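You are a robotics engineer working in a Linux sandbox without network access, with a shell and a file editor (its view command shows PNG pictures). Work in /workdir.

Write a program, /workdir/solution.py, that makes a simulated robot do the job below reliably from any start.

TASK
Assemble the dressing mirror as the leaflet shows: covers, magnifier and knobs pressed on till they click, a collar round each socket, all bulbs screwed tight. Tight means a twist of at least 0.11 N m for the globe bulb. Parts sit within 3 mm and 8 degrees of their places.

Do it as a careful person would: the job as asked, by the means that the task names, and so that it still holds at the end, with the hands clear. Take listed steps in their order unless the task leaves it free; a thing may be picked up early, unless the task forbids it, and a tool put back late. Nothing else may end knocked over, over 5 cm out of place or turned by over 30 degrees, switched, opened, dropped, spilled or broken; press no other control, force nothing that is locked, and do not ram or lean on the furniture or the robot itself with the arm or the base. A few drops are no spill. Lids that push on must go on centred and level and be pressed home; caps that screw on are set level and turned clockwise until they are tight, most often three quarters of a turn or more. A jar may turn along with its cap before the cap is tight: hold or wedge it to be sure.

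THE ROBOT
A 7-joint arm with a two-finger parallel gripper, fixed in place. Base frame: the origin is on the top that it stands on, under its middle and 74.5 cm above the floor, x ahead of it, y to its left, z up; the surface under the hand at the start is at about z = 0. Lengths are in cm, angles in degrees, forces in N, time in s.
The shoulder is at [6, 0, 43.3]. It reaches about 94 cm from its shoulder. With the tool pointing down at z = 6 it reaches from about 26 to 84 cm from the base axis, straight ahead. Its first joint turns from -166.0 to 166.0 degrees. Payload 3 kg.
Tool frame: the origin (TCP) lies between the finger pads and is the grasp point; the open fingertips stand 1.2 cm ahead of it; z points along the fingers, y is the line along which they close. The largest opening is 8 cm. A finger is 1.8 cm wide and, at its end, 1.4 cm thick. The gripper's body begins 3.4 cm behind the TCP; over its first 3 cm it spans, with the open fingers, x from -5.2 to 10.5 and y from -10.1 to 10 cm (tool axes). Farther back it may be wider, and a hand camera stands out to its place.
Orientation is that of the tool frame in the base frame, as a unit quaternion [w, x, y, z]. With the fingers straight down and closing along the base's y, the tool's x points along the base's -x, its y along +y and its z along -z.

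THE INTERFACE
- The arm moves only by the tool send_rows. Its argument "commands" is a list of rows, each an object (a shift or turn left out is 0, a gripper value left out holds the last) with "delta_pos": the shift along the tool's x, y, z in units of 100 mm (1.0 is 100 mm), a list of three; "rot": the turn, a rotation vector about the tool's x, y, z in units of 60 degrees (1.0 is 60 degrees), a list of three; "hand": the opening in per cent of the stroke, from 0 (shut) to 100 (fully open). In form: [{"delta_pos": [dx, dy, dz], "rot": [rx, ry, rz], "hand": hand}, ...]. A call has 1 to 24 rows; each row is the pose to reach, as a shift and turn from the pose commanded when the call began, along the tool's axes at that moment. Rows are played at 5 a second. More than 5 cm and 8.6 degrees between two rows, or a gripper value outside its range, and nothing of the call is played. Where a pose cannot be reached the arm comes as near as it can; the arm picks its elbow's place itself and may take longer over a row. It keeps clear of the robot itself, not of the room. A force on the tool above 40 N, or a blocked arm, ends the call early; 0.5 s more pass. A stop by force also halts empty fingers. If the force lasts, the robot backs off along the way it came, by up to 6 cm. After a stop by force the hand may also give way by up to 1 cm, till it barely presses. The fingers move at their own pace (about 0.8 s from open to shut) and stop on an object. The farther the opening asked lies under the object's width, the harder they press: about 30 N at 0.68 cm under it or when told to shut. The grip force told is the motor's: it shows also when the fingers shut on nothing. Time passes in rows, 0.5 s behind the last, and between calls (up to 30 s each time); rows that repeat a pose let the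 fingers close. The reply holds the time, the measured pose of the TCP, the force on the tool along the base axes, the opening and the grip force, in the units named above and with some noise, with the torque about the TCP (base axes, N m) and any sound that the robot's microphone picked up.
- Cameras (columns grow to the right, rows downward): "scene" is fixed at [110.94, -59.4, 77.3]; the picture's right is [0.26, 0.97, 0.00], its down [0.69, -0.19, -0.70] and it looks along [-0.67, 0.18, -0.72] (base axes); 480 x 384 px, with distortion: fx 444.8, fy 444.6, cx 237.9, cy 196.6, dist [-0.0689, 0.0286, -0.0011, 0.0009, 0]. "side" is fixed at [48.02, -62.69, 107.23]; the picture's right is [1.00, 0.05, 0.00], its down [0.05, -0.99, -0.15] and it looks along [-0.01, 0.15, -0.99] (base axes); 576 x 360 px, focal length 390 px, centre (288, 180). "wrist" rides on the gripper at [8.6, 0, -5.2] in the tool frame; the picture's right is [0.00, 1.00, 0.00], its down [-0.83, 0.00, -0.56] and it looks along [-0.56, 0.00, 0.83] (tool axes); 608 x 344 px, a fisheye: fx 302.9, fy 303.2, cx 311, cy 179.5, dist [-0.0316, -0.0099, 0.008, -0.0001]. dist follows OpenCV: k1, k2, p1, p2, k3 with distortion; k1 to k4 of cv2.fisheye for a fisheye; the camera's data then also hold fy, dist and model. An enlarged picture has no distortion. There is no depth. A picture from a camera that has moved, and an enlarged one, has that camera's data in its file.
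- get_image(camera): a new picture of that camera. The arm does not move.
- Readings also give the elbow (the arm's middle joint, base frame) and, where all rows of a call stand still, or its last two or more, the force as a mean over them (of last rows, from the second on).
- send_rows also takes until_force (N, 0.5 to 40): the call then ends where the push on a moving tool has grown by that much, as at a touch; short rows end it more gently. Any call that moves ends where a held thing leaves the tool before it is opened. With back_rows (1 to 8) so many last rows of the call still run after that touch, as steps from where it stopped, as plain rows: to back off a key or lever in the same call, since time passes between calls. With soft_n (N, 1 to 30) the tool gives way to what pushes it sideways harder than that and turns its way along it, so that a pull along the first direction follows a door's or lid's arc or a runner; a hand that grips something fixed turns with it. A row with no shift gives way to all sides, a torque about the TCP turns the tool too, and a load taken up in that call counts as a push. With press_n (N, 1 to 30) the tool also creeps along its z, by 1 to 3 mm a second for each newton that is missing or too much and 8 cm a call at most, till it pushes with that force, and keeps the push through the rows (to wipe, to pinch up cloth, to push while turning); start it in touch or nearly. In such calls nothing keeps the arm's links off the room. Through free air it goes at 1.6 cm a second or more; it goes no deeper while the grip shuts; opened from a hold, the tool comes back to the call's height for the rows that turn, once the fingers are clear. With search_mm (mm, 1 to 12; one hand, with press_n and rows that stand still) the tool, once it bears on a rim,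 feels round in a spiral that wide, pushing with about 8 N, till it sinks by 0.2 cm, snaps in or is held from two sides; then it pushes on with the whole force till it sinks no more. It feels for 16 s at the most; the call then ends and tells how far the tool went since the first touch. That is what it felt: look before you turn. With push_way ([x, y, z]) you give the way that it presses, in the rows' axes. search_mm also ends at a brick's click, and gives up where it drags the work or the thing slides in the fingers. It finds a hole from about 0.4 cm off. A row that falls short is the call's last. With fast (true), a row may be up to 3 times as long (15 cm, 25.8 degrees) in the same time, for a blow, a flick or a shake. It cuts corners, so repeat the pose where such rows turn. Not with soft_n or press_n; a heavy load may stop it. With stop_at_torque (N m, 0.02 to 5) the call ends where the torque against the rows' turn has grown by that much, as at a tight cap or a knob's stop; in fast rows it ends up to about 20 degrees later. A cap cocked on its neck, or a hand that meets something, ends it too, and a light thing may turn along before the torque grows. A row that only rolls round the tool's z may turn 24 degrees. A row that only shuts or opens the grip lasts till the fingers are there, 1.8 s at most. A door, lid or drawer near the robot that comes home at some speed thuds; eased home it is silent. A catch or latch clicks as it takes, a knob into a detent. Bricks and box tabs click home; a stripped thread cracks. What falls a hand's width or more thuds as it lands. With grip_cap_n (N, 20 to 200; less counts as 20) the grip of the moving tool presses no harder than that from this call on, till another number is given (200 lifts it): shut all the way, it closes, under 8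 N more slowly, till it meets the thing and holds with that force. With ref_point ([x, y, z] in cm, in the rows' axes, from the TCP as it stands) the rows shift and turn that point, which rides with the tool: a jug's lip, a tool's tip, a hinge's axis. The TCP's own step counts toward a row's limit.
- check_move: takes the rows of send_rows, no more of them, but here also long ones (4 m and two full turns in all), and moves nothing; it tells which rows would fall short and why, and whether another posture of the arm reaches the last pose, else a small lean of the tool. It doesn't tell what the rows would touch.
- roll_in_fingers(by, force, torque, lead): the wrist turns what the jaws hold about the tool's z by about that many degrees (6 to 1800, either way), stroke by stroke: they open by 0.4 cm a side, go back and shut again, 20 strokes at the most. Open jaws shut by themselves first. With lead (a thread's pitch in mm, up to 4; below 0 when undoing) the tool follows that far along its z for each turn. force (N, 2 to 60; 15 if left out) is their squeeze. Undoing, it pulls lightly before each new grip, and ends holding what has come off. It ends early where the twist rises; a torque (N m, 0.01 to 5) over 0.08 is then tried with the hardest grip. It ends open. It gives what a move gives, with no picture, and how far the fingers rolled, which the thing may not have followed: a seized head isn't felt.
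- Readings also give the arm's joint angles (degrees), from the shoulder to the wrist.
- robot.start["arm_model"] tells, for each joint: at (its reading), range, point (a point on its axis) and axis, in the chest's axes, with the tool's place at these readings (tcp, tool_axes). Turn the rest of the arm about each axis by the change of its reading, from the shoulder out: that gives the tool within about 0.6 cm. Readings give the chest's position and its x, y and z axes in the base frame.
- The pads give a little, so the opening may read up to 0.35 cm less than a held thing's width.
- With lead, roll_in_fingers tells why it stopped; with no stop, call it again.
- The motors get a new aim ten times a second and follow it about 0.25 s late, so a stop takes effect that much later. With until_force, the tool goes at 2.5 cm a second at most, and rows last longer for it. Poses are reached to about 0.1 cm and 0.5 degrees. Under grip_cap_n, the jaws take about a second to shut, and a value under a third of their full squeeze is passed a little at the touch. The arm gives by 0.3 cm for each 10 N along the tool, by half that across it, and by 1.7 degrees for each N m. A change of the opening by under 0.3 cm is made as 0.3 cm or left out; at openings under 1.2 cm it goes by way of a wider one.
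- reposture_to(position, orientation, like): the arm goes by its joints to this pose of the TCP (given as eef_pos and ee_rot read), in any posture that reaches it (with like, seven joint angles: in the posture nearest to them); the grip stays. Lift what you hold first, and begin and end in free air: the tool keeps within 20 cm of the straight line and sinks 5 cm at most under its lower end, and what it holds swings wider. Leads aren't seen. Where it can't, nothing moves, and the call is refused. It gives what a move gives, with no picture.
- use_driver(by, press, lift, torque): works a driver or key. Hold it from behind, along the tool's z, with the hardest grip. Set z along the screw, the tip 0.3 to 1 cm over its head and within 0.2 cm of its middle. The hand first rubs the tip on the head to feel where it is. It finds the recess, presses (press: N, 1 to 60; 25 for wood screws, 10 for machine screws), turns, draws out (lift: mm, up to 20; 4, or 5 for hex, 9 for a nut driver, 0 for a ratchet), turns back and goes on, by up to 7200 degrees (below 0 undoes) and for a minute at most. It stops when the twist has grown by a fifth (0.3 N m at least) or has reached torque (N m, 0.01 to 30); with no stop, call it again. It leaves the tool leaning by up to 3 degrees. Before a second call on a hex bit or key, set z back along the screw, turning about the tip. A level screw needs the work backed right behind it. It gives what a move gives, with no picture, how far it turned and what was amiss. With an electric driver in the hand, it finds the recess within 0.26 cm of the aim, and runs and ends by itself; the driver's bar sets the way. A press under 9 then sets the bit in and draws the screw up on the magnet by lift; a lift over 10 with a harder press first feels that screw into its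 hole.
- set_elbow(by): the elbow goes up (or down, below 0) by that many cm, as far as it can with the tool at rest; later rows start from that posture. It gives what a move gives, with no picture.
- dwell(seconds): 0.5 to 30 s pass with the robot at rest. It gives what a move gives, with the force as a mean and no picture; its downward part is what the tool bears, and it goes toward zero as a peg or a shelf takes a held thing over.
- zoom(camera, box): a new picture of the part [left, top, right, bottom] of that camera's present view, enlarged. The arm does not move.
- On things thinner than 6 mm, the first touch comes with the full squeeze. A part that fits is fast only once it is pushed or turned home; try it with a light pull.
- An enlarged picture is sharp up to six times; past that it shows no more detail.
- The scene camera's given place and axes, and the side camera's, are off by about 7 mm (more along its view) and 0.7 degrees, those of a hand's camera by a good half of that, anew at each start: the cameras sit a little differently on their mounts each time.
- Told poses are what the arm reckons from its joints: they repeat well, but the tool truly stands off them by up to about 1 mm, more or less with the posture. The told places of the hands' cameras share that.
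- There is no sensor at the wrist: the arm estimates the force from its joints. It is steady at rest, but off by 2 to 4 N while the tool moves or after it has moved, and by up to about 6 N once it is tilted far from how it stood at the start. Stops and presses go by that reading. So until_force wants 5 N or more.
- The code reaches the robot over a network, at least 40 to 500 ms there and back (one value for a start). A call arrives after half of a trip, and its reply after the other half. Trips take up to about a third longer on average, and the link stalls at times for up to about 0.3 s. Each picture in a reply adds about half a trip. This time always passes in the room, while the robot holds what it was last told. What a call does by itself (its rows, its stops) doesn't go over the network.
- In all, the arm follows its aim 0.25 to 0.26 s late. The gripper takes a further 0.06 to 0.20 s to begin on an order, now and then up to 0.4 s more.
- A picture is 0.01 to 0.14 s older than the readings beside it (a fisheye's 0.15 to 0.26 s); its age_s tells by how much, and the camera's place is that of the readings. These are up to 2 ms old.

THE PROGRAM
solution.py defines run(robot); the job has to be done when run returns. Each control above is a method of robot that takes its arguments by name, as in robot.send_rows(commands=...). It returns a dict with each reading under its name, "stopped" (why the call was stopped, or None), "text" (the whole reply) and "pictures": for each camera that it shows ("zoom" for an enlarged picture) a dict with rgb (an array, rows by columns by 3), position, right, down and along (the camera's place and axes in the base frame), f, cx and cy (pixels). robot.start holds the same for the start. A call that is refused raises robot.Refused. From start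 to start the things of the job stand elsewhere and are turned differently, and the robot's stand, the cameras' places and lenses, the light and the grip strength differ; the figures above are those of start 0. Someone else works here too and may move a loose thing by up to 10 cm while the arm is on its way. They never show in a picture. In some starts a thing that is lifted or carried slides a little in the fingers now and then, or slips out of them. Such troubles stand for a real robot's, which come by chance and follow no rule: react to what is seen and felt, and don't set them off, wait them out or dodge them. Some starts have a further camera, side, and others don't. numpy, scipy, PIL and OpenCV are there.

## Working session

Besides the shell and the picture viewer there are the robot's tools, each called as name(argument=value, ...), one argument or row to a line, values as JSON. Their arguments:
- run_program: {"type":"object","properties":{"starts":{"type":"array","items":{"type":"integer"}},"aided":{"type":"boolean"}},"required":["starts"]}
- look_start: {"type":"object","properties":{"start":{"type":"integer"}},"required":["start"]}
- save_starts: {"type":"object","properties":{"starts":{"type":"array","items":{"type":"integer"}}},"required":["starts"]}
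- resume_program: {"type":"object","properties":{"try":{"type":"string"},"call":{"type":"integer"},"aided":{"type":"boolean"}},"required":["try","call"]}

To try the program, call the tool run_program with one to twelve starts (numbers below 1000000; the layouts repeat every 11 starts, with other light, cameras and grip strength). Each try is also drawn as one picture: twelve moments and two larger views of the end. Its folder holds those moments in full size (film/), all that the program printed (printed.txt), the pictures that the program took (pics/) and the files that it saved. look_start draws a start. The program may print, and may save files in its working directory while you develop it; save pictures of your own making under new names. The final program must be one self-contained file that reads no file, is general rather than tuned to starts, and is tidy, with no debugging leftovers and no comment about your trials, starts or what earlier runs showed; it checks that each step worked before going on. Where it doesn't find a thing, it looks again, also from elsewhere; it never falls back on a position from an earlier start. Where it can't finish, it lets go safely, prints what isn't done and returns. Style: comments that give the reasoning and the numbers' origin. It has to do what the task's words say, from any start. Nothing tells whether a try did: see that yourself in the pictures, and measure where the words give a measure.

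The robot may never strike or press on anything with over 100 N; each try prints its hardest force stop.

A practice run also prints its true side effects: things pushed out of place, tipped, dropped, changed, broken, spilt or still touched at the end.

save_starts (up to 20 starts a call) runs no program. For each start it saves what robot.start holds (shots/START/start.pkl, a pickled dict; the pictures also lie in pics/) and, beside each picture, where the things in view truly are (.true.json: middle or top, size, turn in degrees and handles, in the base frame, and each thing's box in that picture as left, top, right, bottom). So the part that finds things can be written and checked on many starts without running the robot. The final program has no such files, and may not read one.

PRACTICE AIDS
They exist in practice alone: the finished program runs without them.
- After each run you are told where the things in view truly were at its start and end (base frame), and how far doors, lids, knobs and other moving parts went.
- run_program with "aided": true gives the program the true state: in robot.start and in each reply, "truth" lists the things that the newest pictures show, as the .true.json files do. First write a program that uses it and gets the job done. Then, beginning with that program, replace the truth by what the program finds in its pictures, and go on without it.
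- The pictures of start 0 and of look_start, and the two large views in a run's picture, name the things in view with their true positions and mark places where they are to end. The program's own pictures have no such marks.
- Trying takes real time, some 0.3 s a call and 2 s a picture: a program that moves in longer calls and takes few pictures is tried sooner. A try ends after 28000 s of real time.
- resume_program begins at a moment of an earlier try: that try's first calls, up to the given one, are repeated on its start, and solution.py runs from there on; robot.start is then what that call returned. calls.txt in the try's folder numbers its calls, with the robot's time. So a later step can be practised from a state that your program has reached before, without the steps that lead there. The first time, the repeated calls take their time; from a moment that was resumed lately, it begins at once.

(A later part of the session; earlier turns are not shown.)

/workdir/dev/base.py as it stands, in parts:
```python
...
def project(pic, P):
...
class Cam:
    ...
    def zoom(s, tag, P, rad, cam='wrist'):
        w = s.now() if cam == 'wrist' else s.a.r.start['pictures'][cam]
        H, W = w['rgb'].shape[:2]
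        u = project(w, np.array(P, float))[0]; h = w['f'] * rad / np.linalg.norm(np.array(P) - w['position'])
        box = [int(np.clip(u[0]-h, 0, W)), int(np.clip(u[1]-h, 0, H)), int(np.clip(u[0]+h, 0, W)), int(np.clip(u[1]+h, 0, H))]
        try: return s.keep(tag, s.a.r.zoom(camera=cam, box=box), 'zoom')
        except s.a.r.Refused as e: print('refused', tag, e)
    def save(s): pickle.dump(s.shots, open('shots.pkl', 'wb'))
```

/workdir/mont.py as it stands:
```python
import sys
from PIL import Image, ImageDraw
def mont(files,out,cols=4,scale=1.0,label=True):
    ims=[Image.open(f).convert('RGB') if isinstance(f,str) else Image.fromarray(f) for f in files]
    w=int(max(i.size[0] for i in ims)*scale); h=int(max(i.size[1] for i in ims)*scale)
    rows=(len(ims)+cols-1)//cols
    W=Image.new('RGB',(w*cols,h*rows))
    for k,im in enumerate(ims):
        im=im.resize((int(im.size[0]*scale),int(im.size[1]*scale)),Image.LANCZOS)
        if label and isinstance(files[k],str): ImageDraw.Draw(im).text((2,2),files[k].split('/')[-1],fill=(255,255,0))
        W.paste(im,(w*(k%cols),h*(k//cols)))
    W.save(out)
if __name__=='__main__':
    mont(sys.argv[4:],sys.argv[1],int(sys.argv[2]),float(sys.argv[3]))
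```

View /tmp/m.png

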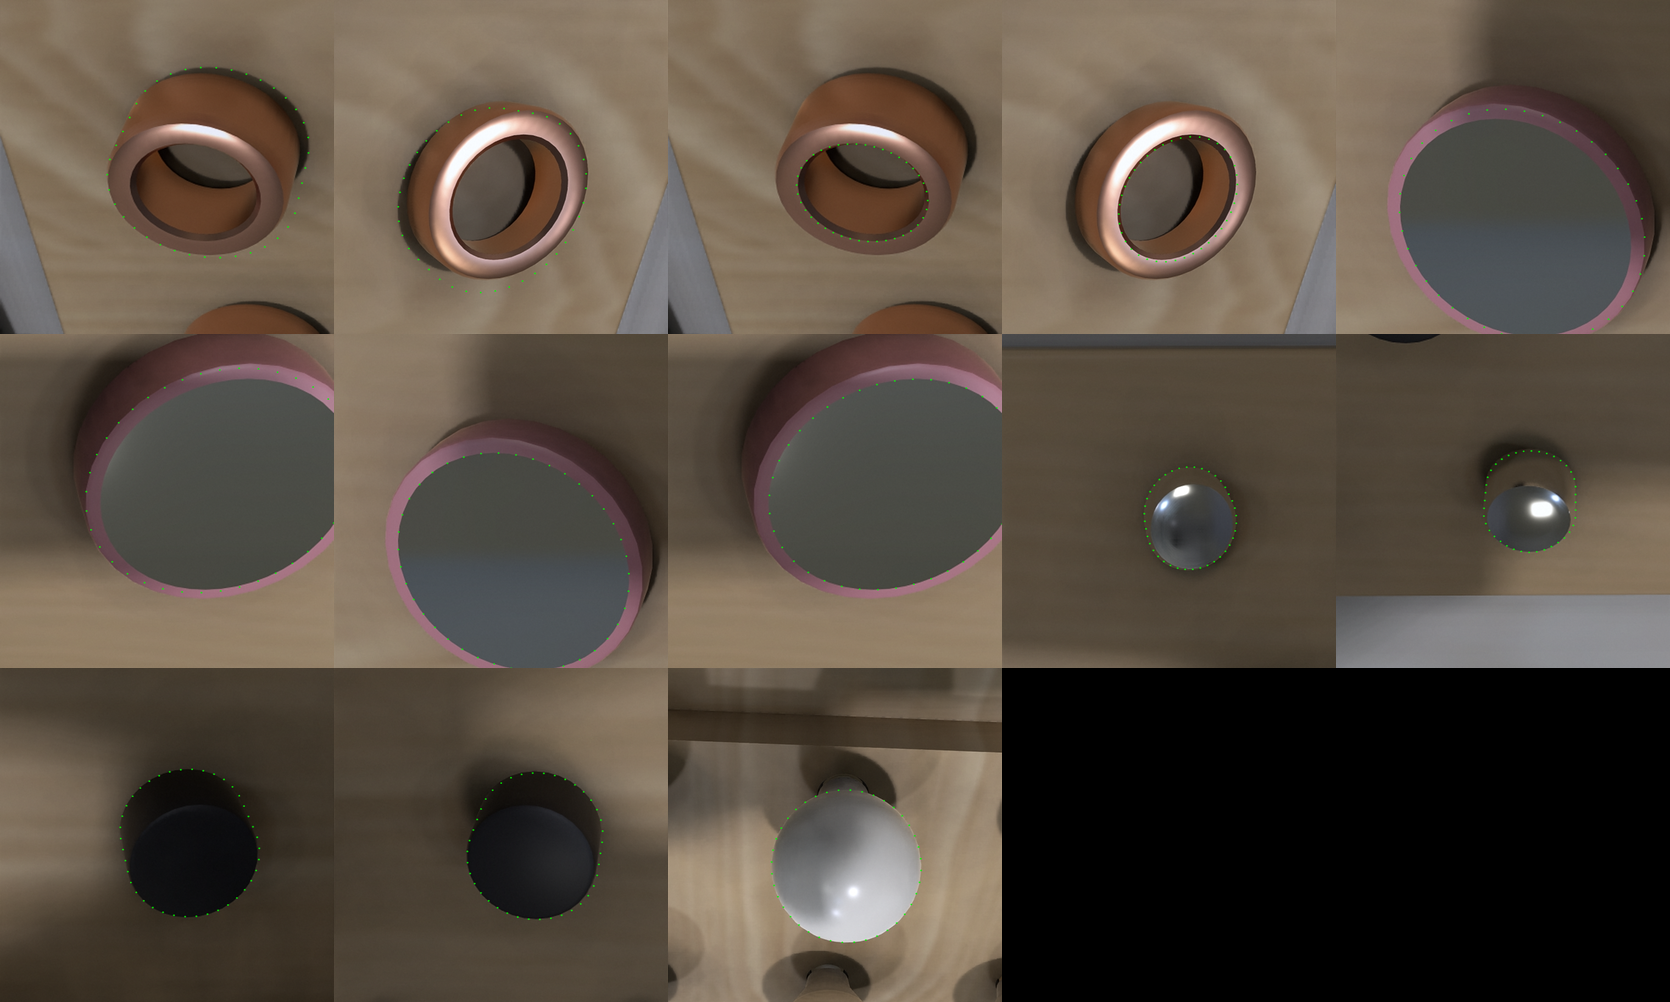

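```bash
cd /workdir/dev; cat > m4.py <<'EOF'
from vis0 import *
import json
np.set_printoptions(precision=2,suppress=True,linewidth=150)
p=json.load(open('/workdir/runs/002_start9/pics/001_zoom.json'))
for k in ('position','right','down','along'): p[k]=np.array(p[k])
uv=np.array([(17,125),(542,29),(138,435),(568,347)])/1.2
def pts(x):
    o=np.array([x[0],x[1],0]); R=Rz(x[2]); u=R[:,0]*x[3]/2; v=R@np.array([0,x[4],x[5]])
    return np.array([o-u+v,o+u+v,o-u,o+u])
r=least_squares(lambda x:(project(p,pts(x))-uv).ravel(),[50,-10,-10,40,20,20]); print(r.x,r.fun); print(pts(r.x))
EOF
python3 m4.py
cat > /workdir/dev/base2.py <<'EOF'
import math, pickle, time
import cv2
import numpy as np
from scipy.spatial.transform import Rotation as Rot
np.set_printoptions(precision=2,suppress=True,linewidth=170)
def Rz(a): return Rot.from_euler('z', a, degrees=True).as_matrix()
DOWN = np.diag([-1.0, 1.0, -1.0])
def down(yaw): return Rz(yaw) @ DOWN
def bearing(p): return math.degrees(math.atan2(p[1], p[0] - 6.0))
def leaning(yaw,az,lean): return Rot.from_rotvec(-lean*Rz(az)[:,1],degrees=True).as_matrix()@down(yaw)
KNOWN=('t','eef_pos','ee_rot','force','ft_torque','width','finger_force','joint angles','elbow','chest position','chest axes',"joints allow a turn about the tool's z of")
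class Arm:
    def __init__(s, robot):
        s.r = robot; s.take(robot.start); s.sync()
    def sync(s): s.cp=s.p.copy(); s.cR=s.R.copy()
    def take(s, r):
        s.last = r
        if 'eef_pos' in r:
            s.p = np.array(r['eef_pos'], float)
            w, x, y, z = r['ee_rot']
            s.R = Rot.from_quat([x, y, z, w]).as_matrix()
            s.q = np.array(r['joint angles']); s.width = r['width']
        return r
    def row(s, p, R, hand=None):
        d = {'delta_pos': (s.cR.T @ (np.asarray(p) - s.cp) / 10).tolist(),
             'rot': (Rot.from_matrix(s.cR.T @ R).as_rotvec(degrees=True) / 60).tolist()}
        if hand is not None: d['hand'] = float(np.clip(hand / 8 * 100, 0, 100))
        return d
    def move(s, p, R=None, hand=None, step=4.0, turn=8.0, tail=0, **kw):
        p = np.asarray(p, float); R = s.cR if R is None else R
        while True:
            rv = Rot.from_matrix(R @ s.cR.T).as_rotvec()
            n = max(1, math.ceil(np.linalg.norm(p - s.cp) / step), math.ceil(np.degrees(np.linalg.norm(rv)) / turn))
            poses = [(s.cp + (p - s.cp) * k / n, Rot.from_rotvec(rv * k / n).as_matrix() @ s.cR) for k in range(1, n + 1)]
            poses=(poses+poses[-1:]*tail)[:24]
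            r = s.take(s.r.send_rows(commands=[s.row(*q,hand) for q in poses], **kw))
            s.cp,s.cR=poses[-1]
            if r['stopped'] or 'out of reach' in r['text'] or 'press_n' in kw or 'soft_n' in kw: s.sync(); return r
            if n <= 24: return r
    def hold(s, hand=None, n=1, **kw):
        rows = [({} if hand is None else {'hand': hand / 8 * 100})] * n
        r=s.take(s.r.send_rows(commands=rows, **kw))
        if r['stopped'] or 'press_n' in kw or 'soft_n' in kw: s.sync()
        return r
    def say(s, tag):
        r = s.last
        print(tag, 't', r.get('t'), 'p', r.get('eef_pos'), 'F', r.get('force'), 'T', r.get('ft_torque'), 'w', r.get('width'), 'ff', r.get('finger_force'), r.get('stopped') or '',
              [l for l in r['text'].split('\n') if l.split(':')[0] not in KNOWN] or '')
EOF
sed -n '/^def project/,/^def turn_move/p' base.py | head -n -1 >> base2.py; sed -n '/^class Cam/,$p' base.py >> base2.py
cd /workdir; cat dev/base2.py > solution.py; cat >> solution.py <<'EOF'
F=np.array([43.785,-31.036,0]); Rf=Rz(4.07)
def fp(x,y,z=0): return F+Rf@np.array([x,y,z])
def run(robot):
    a=Arm(robot); c=Cam(a); R=down(4)
    def job(tag,src,dia,tip,dst,seat,peg,off=(0,0),force=20):
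        # tip: fingertip height over part's foot
        a.move([src[0],src[1],9],R,hand=dia+1.2); a.move([src[0],src[1],.8+tip+1.2],tail=2); a.say(tag+' at')
        a.hold(hand=0,grip_cap_n=40); a.say(' grip')
        a.move([src[0],src[1],9]); 
        h=tip+1.2
        a.move([dst[0]+off[0],dst[1]+off[1],9]); a.move([dst[0]+off[0],dst[1]+off[1],peg+h+1.5],tail=2); c.zoom(tag+'hov',a.p+[0,0,-h-.5],3.5)
        a.move([dst[0]+off[0],dst[1]+off[1],peg+h+.2],tail=2); a.say(' above'); print('   foot z',a.p[2]-h,'seat',seat)
        a.move([dst[0]+off[0],dst[1]+off[1],seat+h-.3],step=.2,until_force=6); a.say(' touch'); print('   foot z',a.p[2]-h)
        for f in (force,):
            a.hold(n=8,press_n=f); a.say(' press'); print('   foot z',a.p[2]-h)
        c.zoom(tag+'in',a.p+[0,0,-h],3.5)
        a.hold(hand=dia+1); a.say(' open')
        a.move(a.cp+[0,0,5]); c.zoom(tag+'done',[dst[0],dst[1],seat+.5],3.5)
    a.move([14,-43,20],R)
    job('cover1',(14.5,-43),1.8,.3,fp(5,8.6),3.2,3.7)
    job('cover2',(9,-43),1.8,.3,fp(-5,8.6),3.2,3.7,off=(.15,0))
    job('mag',(22.5,-40.3),5,.5,fp(0,-8.6),2.8,3.4)
    job('knob1',(12.5,-37.7),2.4,.4,fp(5.8,-8.6),2.8,3.7)
    job('knob2',(7,-37.7),2.4,.4,fp(-5.8,-8.6),2.8,3.7,off=(.15,0))
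    job('collar1',(23.5,-31.3),3.6,.5,fp(10.5,0),2.8,4.6,force=5)
    job('collar2',(23.5,-24.7),3.6,.5,fp(10.5,-7.8),2.8,4.6,off=(.15,0),force=5)
    c.save()
EOF
```

```text
[ 46.75 -10.55  -8.19  41.71  14.94  26.06] [-0.44  0.15 -0.66  0.08  0.44 -0.71  0.91  0.44]
[[ 28.23   7.2   26.06]
 [ 69.52   1.26  26.06]
 [ 26.1   -7.58   0.  ]
 [ 67.39 -13.52   0.  ]]
```

run_program(
  starts=[9],
)

```text
start 9: the program ran to its end; ended at 125 s after 99 calls; force stops 5, the hardest at 168 N; side effects: none; picture: runs/005_start9/film.png
truly, at the start (base frame, cm): dressing mirror frame middle [43.8, -31.1, 2.3], turned 4.0 degrees; socket collar middle [8.5, -31.3, 1.6], turned 0.0 degrees; socket collar middle [16.0, -31.3, 1.6], turned 0.0 degrees; socket collar middle [23.5, -31.3, 1.6], turned 0.0 degrees; socket collar middle [8.5, -24.7, 1.6], turned 0.0 degrees; socket collar middle [16.0, -24.7, 1.6], turned 0.0 degrees; socket collar middle [23.5, -24.7, 1.6], turned 0.0 degrees; globe bulb middle [68.2, -45.8, 4.5], turned -3.0 degrees; globe bulb middle [78.2, -46.4, 4.5], turned -3.0 degrees; globe bulb middle [68.7, -37.8, 4.5], turned -3.0 degrees; globe bulb middle [78.6, -38.4, 4.5], turned -3.0 degrees; globe bulb middle [69.1, -29.8, 4.5], turned -3.0 degrees; globe bulb middle [79.1, -30.5, 4.5], turned -3.0 degrees; dimmer knob middle [7.0, -37.7, 1.6], turned 0.0 degrees; dimmer knob middle [12.5, -37.7, 1.6], turned 0.0 degrees; screw cover middle [9.0, -43.0, 1.4], turned 0.0 degrees
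truly, at the end (base frame, cm): dressing mirror frame middle [43.8, -31.0, 2.3], turned 4.0 degrees; socket collar middle [8.5, -31.3, 1.6], turned 0.0 degrees; socket collar middle [16.0, -31.3, 1.6], turned 0.0 degrees; socket collar middle [54.2, -30.3, 3.6], turned 0.0 degrees; socket collar middle [8.5, -24.7, 1.6], turned 0.0 degrees; socket collar middle [16.0, -24.7, 1.6], turned 0.0 degrees; socket collar middle [54.8, -38.0, 3.6], turned -11.0 degrees; globe bulb middle [68.2, -45.8, 4.5], turned -3.0 degrees; globe bulb middle [78.2, -46.4, 4.5], turned -3.0 degrees; globe bulb middle [68.7, -37.8, 4.5], turned -3.0 degrees; globe bulb middle [78.6, -38.4, 4.5], turned -3.0 degrees; globe bulb middle [69.1, -29.8, 4.5], turned -3.0 degrees; globe bulb middle [79.1, -30.5, 4.5], turned -3.0 degrees; dimmer knob middle [38.6, -40.0, 3.7], turned -8.0 degrees; dimmer knob middle [50.2, -39.2, 3.7], turned -2.0 degrees; screw cover middle [38.2, -22.8, 4.0], turned -7.0 degrees
] T [-0.17, 0.03, -0.02] w 3.51 ff 43.3  ['mean force: [0.48, 2.12, -0.75]', 'stops so far: 5, the hardest at 168 N']
 above t 100.9 p [54.28, -30.26, 6.47] F [0.0, 2.2, -1.3] T [-0.29, 0.01, 0.05] w 3.51 ff 43.1  ['mean force: [-0.2, 1.88, -0.88]', 'stops so far: 5, the hardest at 168 N']
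   foot z 4.77 seat 2.8
 touch t 102.7 p [54.23, -30.29, 5.79] F [-0.6, 2.0, -1.7] T [-0.22, 0.03, -0.01] w 3.51 ff 42.9 stopped in row 6: the force on the tool changed by as much as was asked; the commanded pose now lies on the row's line, as far along as the tool got ['stops so far: 5, the hardest at 168 N', "stopped in row 6: the force on the tool changed by as much as was asked; the commanded pose now lies on the row's line, as far along as the tool got"]
   foot z 4.09
 press t 104.9 p [54.21, -30.29, 4.9] F [-6.4, 1.9, 2.2] T [-0.19, -0.06, 0.03] w 3.51 ff 42.0  ['mean force: [-4.29, 2.03, 1.76]', 'stops so far: 5, the hardest at 168 N']
   foot z 3.2
 open t 106.6 p [54.21, -30.28, 4.9] F [-1.6, 2.4, -0.4] T [-0.2, -0.08, 0.03] w 4.61 ff 0.1  ['mean force: [-1.71, 2.35, -0.28]', 'stops so far: 5, the hardest at 168 N']
collar2 at t 111.3 p [23.55, -24.67, 2.47] F [0.8, 2.1, -1.4] T [-0.2, 0.13, 0.08] w 4.9 ff 0.1  ['mean force: [0.83, 1.94, -1.47]', 'stops so far: 5, the hardest at 168 N']
 grip t 112.3 p [23.55, -24.66, 2.46] F [0.8, 2.6, -1.2] T [-0.21, 0.13, 0.08] w 3.45 ff 43.0  ['mean force: [0.78, 2.37, -1.13]', 'stops so far: 5, the hardest at 168 N']
 above t 118.3 p [55.03, -38.05, 6.43] F [-1.1, 0.4, 0.6] T [0.05, -0.07, 0.02] w 3.45 ff 42.5  ['mean force: [-0.84, 0.24, 0.43]', 'stops so far: 5, the hardest at 168 N']
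   foot z 4.7299999999999995 seat 2.8
 touch t 119.9 p [55.07, -38.14, 6.07] F [-0.1, 1.5, -1.1] T [-0.11, 0.05, 0.0] w 3.42 ff 42.7 stopped in row 5: the force on the tool changed by as much as was asked; the commanded pose now lies on the row's line, as far along as the tool got ['stops so far: 5, the hardest at 168 N', "stopped in row 5: the force on the tool changed by as much as was asked; the commanded pose now lies on the row's line, as far along as the tool got"]
   foot z 4.37
 press t 122.1 p [54.95, -38.08, 5.87] F [-3.6, 0.8, 4.5] T [-0.07, 0.04, 0.04] w 3.42 ff 42.6  ['mean force: [-3.31, 1.16, 4.14]', 'stops so far: 5, the hardest at 168 N']
   foot z 4.17
 open t 123.6 p [54.94, -38.07, 5.84] F [-0.6, 1.1, -1.2] T [-0.07, -0.1, 0.02] w 4.61 ff 0.1  ['mean force: [-0.65, 1.04, -1.32]', 'stops so far: 5, the hardest at 168 N']
```

```bash
cd /workdir; sed -e "s/; the commanded pose now lies on the row's line, as far along as the tool got//g" -e "s/'mean force[^']*',\?//" -e "s/, .stopped in row.*//" runs/005_start9/printed.txt | cut -c1-260 | head -64; python3 mont.py /tmp/m.png 6 0.5 $(ls runs/005_start9/pics/*zoom.png | head -18)
```

```text
cover1 at t 3.9 p [14.55, -42.9, 2.27] F [0.0, 1.2, -1.0] T [-0.13, -0.06, 0.04] w 3.04 ff 0.1  []
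 grip t 5.1 p [14.55, -42.91, 2.27] F [-0.6, 1.0, -1.0] T [-0.12, -0.11, 0.03] w 1.68 ff 43.2  []
 above t 11.2 p [48.2, -22.05, 5.37] F [-1.1, 1.9, 0.0] T [-0.1, -0.02, -0.04] w 1.68 ff 42.8  []
   foot z 3.87 seat 3.2
 touch t 12.7 p [48.21, -22.09, 4.84] F [1.1, 0.3, -1.3] T [-0.02, 0.13, -0.01] w 1.68 ff 43.1 stopped in row 5: the force on the tool changed by as much as was asked ["stopped in row 5: the force on the tool changed by as much as was asked"]
   foot z 3.34
 press t 14.9 p [48.24, -22.09, 4.7] F [-4.1, 3.7, 20.2] T [0.03, 0.23, 0.01] w 1.68 ff 42.8  [ 'heard: snap']
   foot z 3.2
 open t 16.9 p [48.22, -22.08, 4.69] F [0.4, 0.8, -0.8] T [-0.04, 0.12, -0.03] w 2.78 ff 0.0  []
cover2 at t 22.2 p [8.95, -43.05, 2.01] F [-0.4, 3.0, 0.5] T [-0.13, 0.03, 0.09] w 3.07 ff 0.0 stopped in row 4: the force on the tool passed its limit at 168 N (the readings are from after the stop); the commanded pose is now the measured one [ 'stops so far:
 grip t 23.2 p [8.95, -43.05, 2.02] F [-0.3, 1.7, -0.8] T [-0.09, 0.04, 0.12] w 1.71 ff 42.8  [ 'stops so far: 1, the hardest at 168 N']
 above t 29.1 p [38.3, -22.87, 5.4] F [0.5, 1.0, -1.7] T [-0.09, 0.1, 0.12] w 1.71 ff 42.4  [ 'stops so far: 1, the hardest at 168 N']
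   foot z 3.9000000000000004 seat 3.2
 touch t 30.4 p [38.35, -22.9, 5.03] F [0.0, 0.4, -1.5] T [0.02, -0.01, 0.05] w 1.71 ff 43.1 stopped in row 4: the force on the tool changed by as much as was asked ['stops so far: 1, the hardest at 168 N'
   foot z 3.5300000000000002
 press t 32.6 p [38.52, -22.82, 4.56] F [-3.4, 8.0, 21.5] T [-0.22, 0.09, 0.02] w 1.71 ff 43.2  [ 'stops so far: 1, the hardest at 168 N']
   foot z 3.0599999999999996
 open t 34.8 p [38.52, -22.83, 4.54] F [0.7, 1.9, 0.2] T [-0.26, 0.16, -0.09] w 2.81 ff 0.0  [ 'stops so far: 1, the hardest at 168 N']
mag at t 38.9 p [22.2, -40.27, 2.04] F [0.0, 0.6, 1.0] T [-0.1, 0.03, 0.0] w 6.21 ff 0.3 stopped in row 4: the force on the tool passed its limit at 50 N (the readings are from after the stop); the commanded pose is now the measured one [ 'stops so far: 2, the
 grip t 40.4 p [22.2, -40.25, 2.03] F [-0.1, 1.3, 0.2] T [-0.14, 0.02, -0.02] w 5.1 ff 43.1  [ 'stops so far: 2, the hardest at 168 N']
 above t 47.1 p [44.44, -39.65, 5.31] F [-0.9, 1.6, -0.8] T [-0.11, -0.13, 0.07] w 5.1 ff 43.0  [ 'stops so far: 2, the hardest at 168 N']
   foot z 3.6099999999999994 seat 2.8
 touch t 48.8 p [44.47, -39.67, 4.71] F [0.4, 1.4, -0.6] T [-0.14, 0.07, -0.01] w 5.1 ff 43.6 stopped in row 5: the force on the tool changed by as much as was asked ['stops so far: 2, the hardest at 168 N'
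   foot z 3.01
 press t 51.0 p [44.52, -39.66, 4.43] F [-4.4, 6.9, 18.9] T [-0.04, -0.08, 0.02] w 5.1 ff 43.2  [ 'stops so far: 2, the hardest at 168 N']
   foot z 2.7299999999999995
 open t 52.7 p [44.53, -39.71, 4.43] F [-1.1, 0.9, 2.0] T [-0.16, 0.07, -0.08] w 5.97 ff 0.0  [ 'stops so far: 2, the hardest at 168 N']
knob1 at t 57.6 p [12.25, -37.57, 2.05] F [-1.5, 1.4, 1.0] T [-0.17, -0.03, 0.07] w 3.6 ff 0.0 stopped in row 4: the force on the tool passed its limit at 41 N (the readings are from after the stop); the commanded pose is now the measured one [ 'stops so far: 
 grip t 58.7 p [12.26, -37.57, 2.06] F [-0.6, 0.9, 0.1] T [-0.09, -0.04, 0.09] w 2.32 ff 42.8  [ 'stops so far: 3, the hardest at 168 N']
 above t 64.8 p [50.19, -39.15, 5.5] F [-0.6, 1.5, 0.9] T [-0.15, 0.02, 0.01] w 2.32 ff 42.8  [ 'stops so far: 3, the hardest at 168 N']
   foot z 3.9 seat 2.8
 touch t 66.5 p [50.16, -39.19, 5.0] F [-0.3, 1.4, 0.5] T [-0.18, 0.0, 0.0] w 2.32 ff 43.3 stopped in row 6: the force on the tool changed by as much as was asked ['stops so far: 3, the hardest at 168 N'
   foot z 3.4
 press t 68.7 p [50.3, -39.19, 4.42] F [-6.7, 6.6, 21.7] T [0.06, 0.08, 0.13] w 2.29 ff 43.2  [ 'stops so far: 3, the hardest at 168 N']
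   foot z 2.82
 open t 70.3 p [50.29, -39.19, 4.4] F [-0.8, 0.5, -0.2] T [-0.02, -0.06, 0.05] w 3.39 ff 0.0  [ 'stops so far: 3, the hardest at 168 N']
knob2 at t 75.5 p [6.92, -37.63, 2.03] F [0.4, 0.3, 1.9] T [-0.07, -0.02, 0.07] w 3.71 ff 0.0 stopped in row 4: the force on the tool passed its limit at 64 N (the readings are from after the stop); the commanded pose is now the measured one [ 'stops so far: 4
 grip t 76.7 p [6.92, -37.62, 2.03] F [0.0, 0.4, 1.3] T [-0.08, -0.02, 0.01] w 2.32 ff 43.1  [ 'stops so far: 4, the hardest at 168 N']
 above t 82.4 p [38.79, -39.97, 5.56] F [-1.4, 3.6, -1.1] T [-0.37, -0.07, 0.04] w 2.32 ff 43.5  [ 'stops so far: 4, the hardest at 168 N']
   foot z 3.9599999999999995 seat 2.8
 touch t 84.1 p [38.75, -40.03, 5.0] F [-0.3, 1.8, -0.6] T [-0.08, 0.08, 0.05] w 2.32 ff 43.1 stopped in row 6: the force on the tool changed by as much as was asked ['stops so far: 4, the hardest at 168 N'
   foot z 3.4
 press t 86.2 p [39.0, -40.06, 4.65] F [-1.1, 7.6, 18.6] T [-0.16, 0.12, 0.06] w 2.29 ff 42.9  [ 'stops so far: 4, the hardest at 168 N']
   foot z 3.0500000000000003
 open t 87.9 p [39.0, -40.08, 4.64] F [-1.3, 2.9, -0.3] T [-0.23, -0.06, 0.07] w 3.39 ff 0.0  [ 'stops so far: 4, the hardest at 168 N']
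collar1 at t 92.0 p [23.26, -31.24, 2.05] F [0.6, 3.2, -0.6] T [-0.31, 0.12, 0.05] w 4.78 ff 0.1 stopped in row 4: the force on the tool passed its limit at 82 N (the readings are from after the stop); the commanded pose is now the measured one [ 'stops so far
 grip t 93.7 p [23.29, -31.17, 2.03] F [0.4, 1.9, -0.6] T [-0.17, 0.03, -0.02] w 3.51 ff 43.3  [ 'stops so far: 5, the hardest at 168 N']
 above t 100.9 p [54.28, -30.26, 6.47] F [0.0, 2.2, -1.3] T [-0.29, 0.01, 0.05] w 3.51 ff 43.1  [ 'stops so far: 5, the hardest at 168 N']
   foot z 4.77 seat 2.8
 touch t 102.7 p [54.23, -30.29, 5.79] F [-0.6, 2.0, -1.7] T [-0.22, 0.03, -0.01] w 3.51 ff 42.9 stopped in row 6: the force on the tool changed by as much as was asked ['stops so far: 5, the hardest at 168 N'
   foot z 4.09
 press t 104.9 p [54.21, -30.29, 4.9] F [-6.4, 1.9, 2.2] T [-0.19, -0.06, 0.03] w 3.51 ff 42.0  [ 'stops so far: 5, the hardest at 168 N']
   foot z 3.2
 open t 106.6 p [54.21, -30.28, 4.9] F [-1.6, 2.4, -0.4] T [-0.2, -0.08, 0.03] w 4.61 ff 0.1  [ 'stops so far: 5, the hardest at 168 N']
collar2 at t 111.3 p [23.55, -24.67, 2.47] F [0.8, 2.1, -1.4] T [-0.2, 0.13, 0.08] w 4.9 ff 0.1  [ 'stops so far: 5, the hardest at 168 N']
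 grip t 112.3 p [23.55, -24.66, 2.46] F [0.8, 2.6, -1.2] T [-0.21, 0.13, 0.08] w 3.45 ff 43.0  [ 'stops so far: 5, the hardest at 168 N']
 above t 118.3 p [55.03, -38.05, 6.43] F [-1.1, 0.4, 0.6] T [0.05, -0.07, 0.02] w 3.45 ff 42.5  [ 'stops so far: 5, the hardest at 168 N']
   foot z 4.7299999999999995 seat 2.8
 touch t 119.9 p [55.07, -38.14, 6.07] F [-0.1, 1.5, -1.1] T [-0.11, 0.05, 0.0] w 3.42 ff 42.7 stopped in row 5: the force on the tool changed by as much as was asked ['stops so far: 5, the hardest at 168 N'
   foot z 4.37
 press t 122.1 p [54.95, -38.08, 5.87] F [-3.6, 0.8, 4.5] T [-0.07, 0.04, 0.04] w 3.42 ff 42.6  [ 'stops so far: 5, the hardest at 168 N']
   foot z 4.17
 open t 123.6 p [54.94, -38.07, 5.84] F [-0.6, 1.1, -1.2] T [-0.07, -0.1, 0.02] w 4.61 ff 0.1  [ 'stops so far: 5, the hardest at 168 N']
```

View /tmp/m.png

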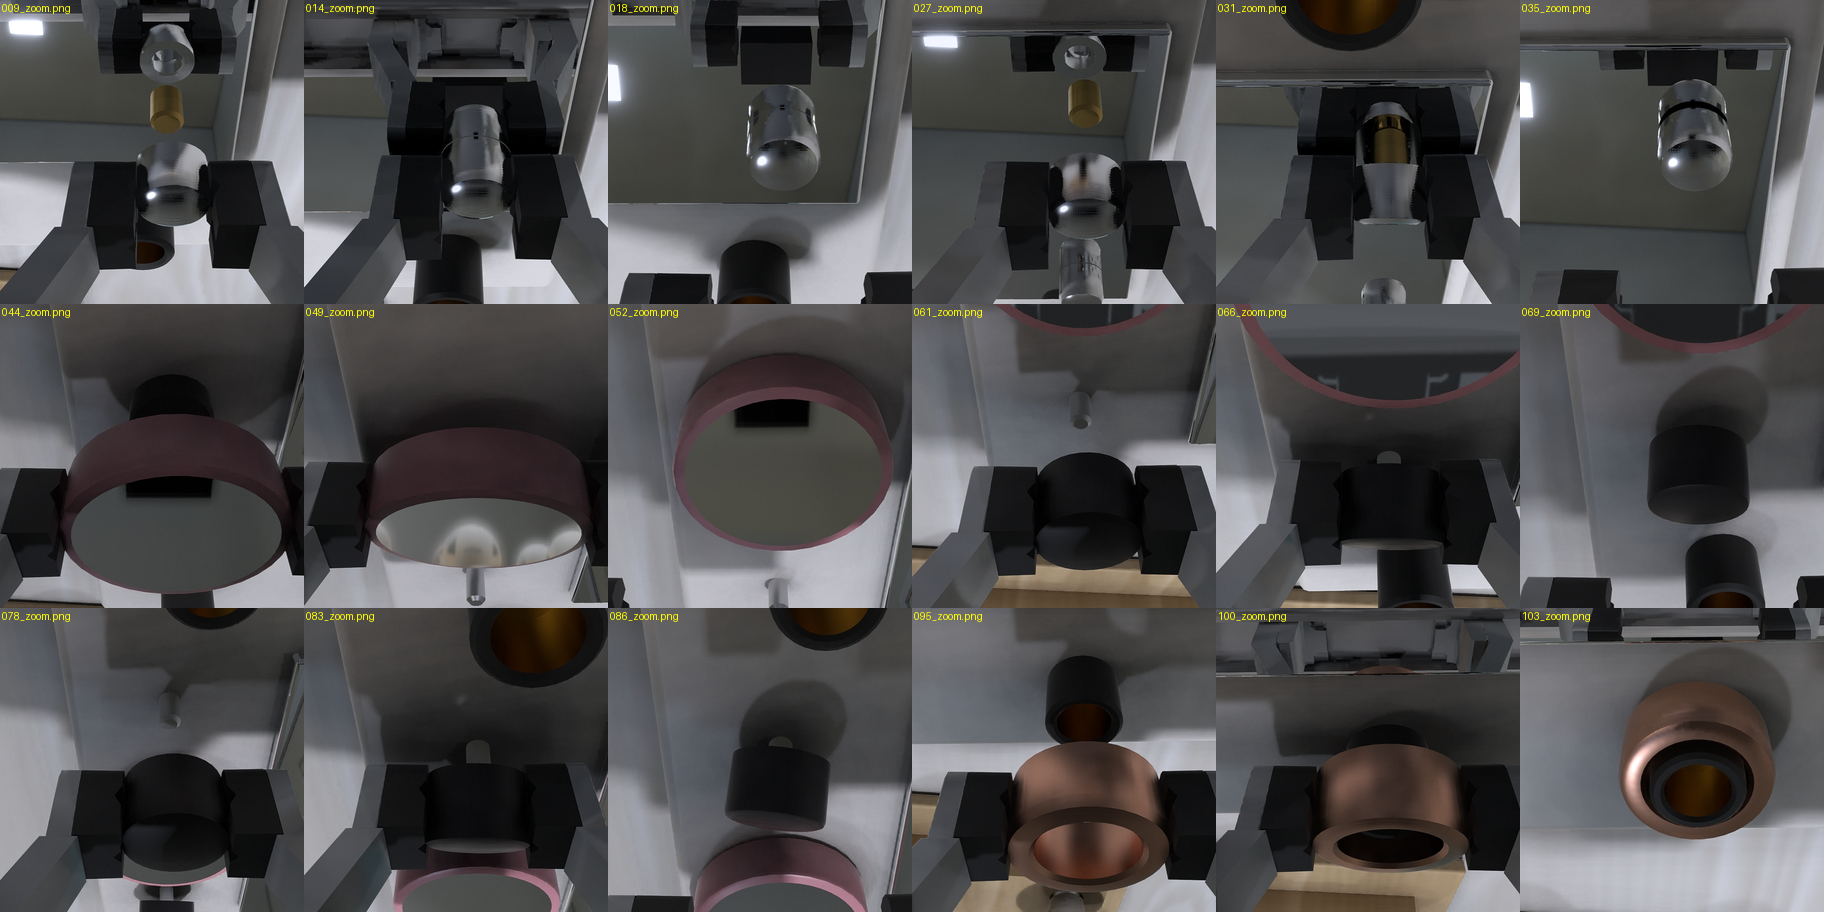

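```bash
cd /workdir; python3 - <<'EOF'
s=open('dev/base2.py').read()
s=s.replace("""r.get('stopped') or '',
              [l for l in r['text'].split('\\n') if l.split(':')[0] not in KNOWN] or '')""","""(r.get('stopped') or '')[:70],
              [l for l in r['text'].split('\\n') if l.split(':')[0] not in KNOWN+('mean force','stops so far') and not l.startswith('stopped')] or '')""")
open('dev/base2.py','w').write(s)
EOF
cat dev/base2.py > solution.py; cat >> solution.py <<'EOF'
F=np.array([43.785,-31.036,0]); Rf=Rz(4.07)
def fp(x,y,z=0): return F+Rf@np.array([x,y,z])
def run(robot):
    a=Arm(robot); c=Cam(a); R=down(4)
    def job(tag,src,dia,tip,dst,seat,peg,off=(0,0),forces=(8,15,22,30)):
        a.move([src[0],src[1],9],R,hand=dia+1.2,tail=2); a.move([src[0],src[1],4.5],tail=1); a.move([src[0],src[1],.8+tip+1.2],step=.5,until_force=8,tail=1); a.say(tag+' at')
        a.hold(hand=0,grip_cap_n=40); h=a.p[2]-.8
        a.move([src[0],src[1],9]); 
        a.move([dst[0]+off[0],dst[1]+off[1],9]); a.move([dst[0]+off[0],dst[1]+off[1],peg+h+1.5],tail=2)
        a.move([dst[0]+off[0],dst[1]+off[1],peg+h+.2],step=.5,tail=2); print('  err',a.p-a.cp)
        a.move([dst[0]+off[0],dst[1]+off[1],seat+h-.3],step=.2,until_force=6); print('   touch foot z',round(a.p[2]-h,2),'seat',seat)
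        for f in forces:
            r=a.hold(n=6,press_n=f); a.say(f' press{f} foot {a.p[2]-h:.2f}')
            if 'snap' in r['text']: break
        a.hold(hand=dia+1); a.say(' open')
        a.move(a.cp+[0,0,5],step=1,tail=2); print('  off',a.p-a.cp); a.sync(); c.zoom(tag+'done',[dst[0],dst[1],seat+.5],3.5)
    a.move([14,-43,20],R)
    job('cover1',(14.5,-43),1.8,.3,fp(5,8.6),3.2,3.7)
    job('cover2',(9,-43),1.8,.3,fp(-5,8.6),3.2,3.7,off=(.15,0))
    job('mag',(22.5,-40.3),5,.5,fp(0,-8.6),2.8,3.4)
    job('knob1',(12.5,-37.7),2.4,.4,fp(5.8,-8.6),2.8,3.7)
    job('knob2',(7,-37.7),2.4,.4,fp(-5.8,-8.6),2.8,3.7,off=(.15,0))
    job('collar1',(23.5,-31.3),3.6,.5,fp(10.5,0),2.8,4.6,forces=())
    # bulb
    a.move([60,-30,14],hand=6); a.move([69.13,-29.83,14],tail=2); a.move([69.13,-29.83,5.85],step=.5,until_force=8,tail=1); a.say('bulb at')
    a.hold(hand=0,grip_cap_n=25); a.say('grip'); h=a.p[2]-.8
    a.move(a.cp+[0,0,8],step=1,tail=2); a.say('lifted'); c.zoom('held',a.p+[0,0,-2],5); c.zoom('held',a.p+[0,0,-2],7,'scene'); c.zoom('hole',[69.13,-29.83,2.6],3)
    d=fp(10.5,0)
    a.move([d[0],d[1],14],tail=2); a.move([d[0],d[1],4.6+h+1],tail=2); c.zoom('hov',a.p+[0,0,-4],4)
    a.move([d[0],d[1],2.8+h],step=.2,until_force=6); a.say(f'touch foot {a.p[2]-h:.2f}'); c.zoom('in',a.p+[0,0,-4],4)
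    c.save()
EOF
```

```text
(no output)
```

run_program(
  starts=[9],
)

```text
start 9: the program ran to its end; ended at 157 s after 100 calls; force stops 0; side effects: vm bulb4 is still touched; picture: runs/006_start9/film.png
truly, at the start (base frame, cm): dressing mirror frame middle [43.8, -31.1, 2.3], turned 4.0 degrees; socket collar middle [8.5, -31.3, 1.6], turned 0.0 degrees; socket collar middle [16.0, -31.3, 1.6], turned 0.0 degrees; socket collar middle [23.5, -31.3, 1.6], turned 0.0 degrees; socket collar middle [8.5, -24.7, 1.6], turned 0.0 degrees; socket collar middle [16.0, -24.7, 1.6], turned 0.0 degrees; socket collar middle [23.5, -24.7, 1.6], turned 0.0 degrees; globe bulb middle [68.2, -45.8, 4.5], turned -3.0 degrees; globe bulb middle [78.2, -46.4, 4.5], turned -3.0 degrees; globe bulb middle [68.7, -37.8, 4.5], turned -3.0 degrees; globe bulb middle [78.6, -38.4, 4.5], turned -3.0 degrees; globe bulb middle [69.1, -29.8, 4.5], turned -3.0 degrees; globe bulb middle [79.1, -30.5, 4.5], turned -3.0 degrees; dimmer knob middle [7.0, -37.7, 1.6], turned 0.0 degrees; dimmer knob middle [12.5, -37.7, 1.6], turned 0.0 degrees; screw cover middle [9.0, -43.0, 1.4], turned 0.0 degrees
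truly, at the end (base frame, cm): dressing mirror frame middle [43.8, -31.0, 2.3], turned 4.0 degrees; socket collar middle [8.5, -31.3, 1.6], turned 0.0 degrees; socket collar middle [16.0, -31.3, 1.6], turned 0.0 degrees; socket collar middle [54.3, -30.3, 3.6], turned 0.0 degrees; socket collar middle [8.5, -24.7, 1.6], turned 0.0 degrees; socket collar middle [16.0, -24.7, 1.6], turned 0.0 degrees; socket collar middle [23.5, -24.7, 1.6], turned 0.0 degrees; globe bulb middle [68.2, -45.8, 4.5], turned -3.0 degrees; globe bulb middle [78.2, -46.4, 4.5], turned -3.0 degrees; globe bulb middle [68.7, -37.8, 4.5], turned -3.0 degrees; globe bulb middle [78.6, -38.4, 4.5], turned -3.0 degrees; globe bulb middle [54.3, -30.3, 7.4], turned -4.0 degrees; globe bulb middle [79.1, -30.5, 4.5], turned -3.0 degrees; dimmer knob middle [38.6, -40.0, 3.6], turned 0.0 degrees; dimmer knob middle [50.2, -39.2, 3.6], turned 0.0 degrees; screw cover middle [38.3, -22.8, 3.8], turned -7.0 degrees
ff 0.1  
  off [ 0.05 -0.04 -0.7 ]
mag at t 53.9 p [22.46, -40.28, 2.58] F [0.2, 0.5, 0.7] T [-0.02, 0.05, 0.06] w 6.18 ff 0.1  
  err [-0.06 -0.04 -0.02]
   touch foot z 2.95 seat 2.8
 press8 foot 2.94 t 64.6 p [44.41, -39.67, 4.73] F [0.0, 4.9, 7.3] T [-0.36, -0.04, 0.03] w 5.08 ff 43.7  
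 press15 foot 2.90 t 66.3 p [44.43, -39.68, 4.69] F [-2.3, 7.3, 14.8] T [-0.33, -0.01, 0.03] w 5.08 ff 42.4  
 press22 foot 2.88 t 68.1 p [44.44, -39.69, 4.67] F [-4.7, 9.6, 22.1] T [-0.26, 0.02, 0.04] w 5.08 ff 43.3  
 press30 foot 2.71 t 69.9 p [44.44, -39.62, 4.5] F [-6.6, 11.3, 28.6] T [-0.21, 0.08, 0.1] w 5.08 ff 43.1  ['heard: snap']
 open t 71.9 p [44.4, -39.59, 4.49] F [1.1, 2.7, 0.7] T [-0.27, 0.14, 0.03] w 5.97 ff 0.1  
  off [-0.09  0.02 -1.17]
knob1 at t 79.5 p [12.47, -37.67, 2.48] F [0.4, 1.3, 0.5] T [-0.12, 0.09, 0.09] w 3.57 ff 0.0  
  err [-0.   -0.04 -0.09]
   touch foot z 2.98 seat 2.8
 press8 foot 2.97 t 91.0 p [50.2, -39.25, 4.65] F [-1.6, 3.3, 5.4] T [-0.16, -0.04, 0.06] w 2.29 ff 42.4  
 press15 foot 2.86 t 92.8 p [50.2, -39.21, 4.54] F [-6.1, 7.7, 13.4] T [-0.29, 0.04, 0.0] w 2.29 ff 43.5  ['heard: snap']
 open t 94.2 p [50.19, -39.2, 4.52] F [-0.8, 3.2, -1.2] T [-0.3, -0.03, -0.03] w 3.39 ff 0.1  
  off [-0.02 -0.01 -0.64]
knob2 at t 102.5 p [7.01, -37.67, 2.32] F [-0.4, 1.3, -0.1] T [-0.14, 0.0, -0.06] w 3.68 ff 0.1  
  err [-0.03  0.05 -0.07]
   touch foot z 2.97 seat 2.8
 press8 foot 2.94 t 114.8 p [38.71, -40.02, 4.46] F [-4.3, 5.2, 8.5] T [-0.08, 0.12, 0.11] w 2.29 ff 43.1  
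 press15 foot 2.87 t 116.6 p [38.67, -40.0, 4.39] F [-7.4, 7.6, 14.6] T [-0.22, -0.1, 0.17] w 2.29 ff 42.8  ['heard: snap']
 open t 118.2 p [38.67, -39.99, 4.38] F [-1.3, 0.5, 1.6] T [-0.05, -0.1, 0.13] w 3.39 ff 0.0  
  off [ 0.11 -0.02 -0.52]
collar1 at t 125.3 p [23.48, -31.27, 2.51] F [-0.4, 0.3, 0.1] T [-0.07, 0.0, 0.12] w 4.81 ff 0.1  
  err [ 0.   -0.04 -0.07]
   touch foot z 2.81 seat 2.8
 open t 137.1 p [54.25, -30.33, 4.51] F [-0.4, 1.5, 0.4] T [-0.13, 0.0, 0.02] w 4.58 ff 0.2  
  off [ 0.04 -0.03 -0.02]
bulb at t 145.9 p [69.06, -29.72, 5.83] F [0.9, 1.7, -1.0] T [-0.1, 0.14, 0.06] w 6.0 ff 0.1  
grip t 147.5 p [69.07, -29.72, 5.84] F [1.1, 1.8, -0.7] T [-0.13, 0.14, 0.04] w 4.35 ff 24.2  
lifted t 150.1 p [69.07, -29.79, 13.9] F [-0.9, 0.4, -1.0] T [0.04, -0.07, -0.05] w 4.35 ff 23.3  
touch foot 3.72 t 156.5 p [54.25, -30.29, 8.76] F [2.3, 0.4, -2.4] T [-0.1, 0.05, 0.09] w 4.32 ff 23.2 stopped in row 11: the force on the tool changed by as much as was ask
```

```bash
cd /workdir; d=$(ls -d runs/* | tail -1); cut -c1-200 $d/printed.txt | head -56; tail -3 $d/calls.txt; python3 mont.py /tmp/m.png 6 0.5 $(ls $d/pics/*zoom.png | head -18)
```

```text
cover1 at t 5.9 p [14.53, -43.02, 2.26] F [1.1, 1.3, 0.5] T [-0.22, 0.18, -0.01] w 3.04 ff 0.2  
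  err [-0.01  0.06  0.  ]
   touch foot z 3.37 seat 3.2
 press8 foot 3.36 t 16.7 p [48.24, -22.11, 4.82] F [-0.7, 0.8, 7.8] T [-0.03, -0.01, 0.02] w 1.68 ff 43.0  
 press15 foot 3.33 t 18.5 p [48.24, -22.14, 4.79] F [-3.5, 2.4, 15.8] T [0.0, 0.01, 0.01] w 1.68 ff 43.0  
 press22 foot 3.22 t 20.3 p [48.22, -22.1, 4.68] F [-4.2, 3.4, 21.5] T [-0.03, 0.09, 0.05] w 1.68 ff 43.1  ['heard: snap']
 open t 21.7 p [48.2, -22.09, 4.67] F [0.4, 0.3, 0.4] T [0.05, 0.0, 0.01] w 2.78 ff 0.1  
  off [-0.09  0.04 -0.83]
cover2 at t 30.2 p [8.99, -42.86, 2.42] F [-0.6, 0.6, -1.7] T [-0.01, 0.02, -0.06] w 3.1 ff 0.0  
  err [0.05 0.01 0.02]
   touch foot z 3.68 seat 3.2
 press8 foot 3.57 t 41.8 p [38.4, -22.79, 5.2] F [-2.7, 3.3, 8.1] T [-0.16, 0.05, 0.01] w 1.68 ff 42.9  
 press15 foot 3.24 t 43.6 p [38.37, -22.84, 4.87] F [-5.7, 5.8, 16.5] T [-0.1, 0.02, 0.06] w 1.68 ff 42.8  
 press22 foot 3.00 t 45.4 p [38.37, -22.76, 4.63] F [-5.0, 5.6, 18.5] T [-0.13, 0.21, 0.11] w 1.68 ff 42.6  ['heard: snap']
 open t 46.8 p [38.37, -22.76, 4.63] F [1.1, 1.6, -0.6] T [-0.19, 0.18, 0.11] w 2.78 ff 0.1  
  off [ 0.05 -0.04 -0.7 ]
mag at t 53.9 p [22.46, -40.28, 2.58] F [0.2, 0.5, 0.7] T [-0.02, 0.05, 0.06] w 6.18 ff 0.1  
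  err [-0.06 -0.04 -0.02]
   touch foot z 2.95 seat 2.8
 press8 foot 2.94 t 64.6 p [44.41, -39.67, 4.73] F [0.0, 4.9, 7.3] T [-0.36, -0.04, 0.03] w 5.08 ff 43.7  
 press15 foot 2.90 t 66.3 p [44.43, -39.68, 4.69] F [-2.3, 7.3, 14.8] T [-0.33, -0.01, 0.03] w 5.08 ff 42.4  
 press22 foot 2.88 t 68.1 p [44.44, -39.69, 4.67] F [-4.7, 9.6, 22.1] T [-0.26, 0.02, 0.04] w 5.08 ff 43.3  
 press30 foot 2.71 t 69.9 p [44.44, -39.62, 4.5] F [-6.6, 11.3, 28.6] T [-0.21, 0.08, 0.1] w 5.08 ff 43.1  ['heard: snap']
 open t 71.9 p [44.4, -39.59, 4.49] F [1.1, 2.7, 0.7] T [-0.27, 0.14, 0.03] w 5.97 ff 0.1  
  off [-0.09  0.02 -1.17]
knob1 at t 79.5 p [12.47, -37.67, 2.48] F [0.4, 1.3, 0.5] T [-0.12, 0.09, 0.09] w 3.57 ff 0.0  
  err [-0.   -0.04 -0.09]
   touch foot z 2.98 seat 2.8
 press8 foot 2.97 t 91.0 p [50.2, -39.25, 4.65] F [-1.6, 3.3, 5.4] T [-0.16, -0.04, 0.06] w 2.29 ff 42.4  
 press15 foot 2.86 t 92.8 p [50.2, -39.21, 4.54] F [-6.1, 7.7, 13.4] T [-0.29, 0.04, 0.0] w 2.29 ff 43.5  ['heard: snap']
 open t 94.2 p [50.19, -39.2, 4.52] F [-0.8, 3.2, -1.2] T [-0.3, -0.03, -0.03] w 3.39 ff 0.1  
  off [-0.02 -0.01 -0.64]
knob2 at t 102.5 p [7.01, -37.67, 2.32] F [-0.4, 1.3, -0.1] T [-0.14, 0.0, -0.06] w 3.68 ff 0.1  
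  err [-0.03  0.05 -0.07]
   touch foot z 2.97 seat 2.8
 press8 foot 2.94 t 114.8 p [38.71, -40.02, 4.46] F [-4.3, 5.2, 8.5] T [-0.08, 0.12, 0.11] w 2.29 ff 43.1  
 press15 foot 2.87 t 116.6 p [38.67, -40.0, 4.39] F [-7.4, 7.6, 14.6] T [-0.22, -0.1, 0.17] w 2.29 ff 42.8  ['heard: snap']
 open t 118.2 p [38.67, -39.99, 4.38] F [-1.3, 0.5, 1.6] T [-0.05, -0.1, 0.13] w 3.39 ff 0.0  
  off [ 0.11 -0.02 -0.52]
collar1 at t 125.3 p [23.48, -31.27, 2.51] F [-0.4, 0.3, 0.1] T [-0.07, 0.0, 0.12] w 4.81 ff 0.1  
  err [ 0.   -0.04 -0.07]
   touch foot z 2.81 seat 2.8
 open t 137.1 p [54.25, -30.33, 4.51] F [-0.4, 1.5, 0.4] T [-0.13, 0.0, 0.02] w 4.58 ff 0.2  
  off [ 0.04 -0.03 -0.02]
bulb at t 145.9 p [69.06, -29.72, 5.83] F [0.9, 1.7, -1.0] T [-0.1, 0.14, 0.06] w 6.0 ff 0.1  
grip t 147.5 p [69.07, -29.72, 5.84] F [1.1, 1.8, -0.7] T [-0.13, 0.14, 0.04] w 4.35 ff 24.2  
lifted t 150.1 p [69.07, -29.79, 13.9] F [-0.9, 0.4, -1.0] T [0.04, -0.07, -0.05] w 4.35 ff 23.3  
touch foot 3.72 t 156.5 p [54.25, -30.29, 8.76] F [2.3, 0.4, -2.4] T [-0.1, 0.05, 0.09] w 4.32 ff 23.2 stopped in row 11: the force on the tool changed by as much as was ask 
98 153.6 s zoom
99 156.5 s send_rows
100 156.6 s zoom
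```

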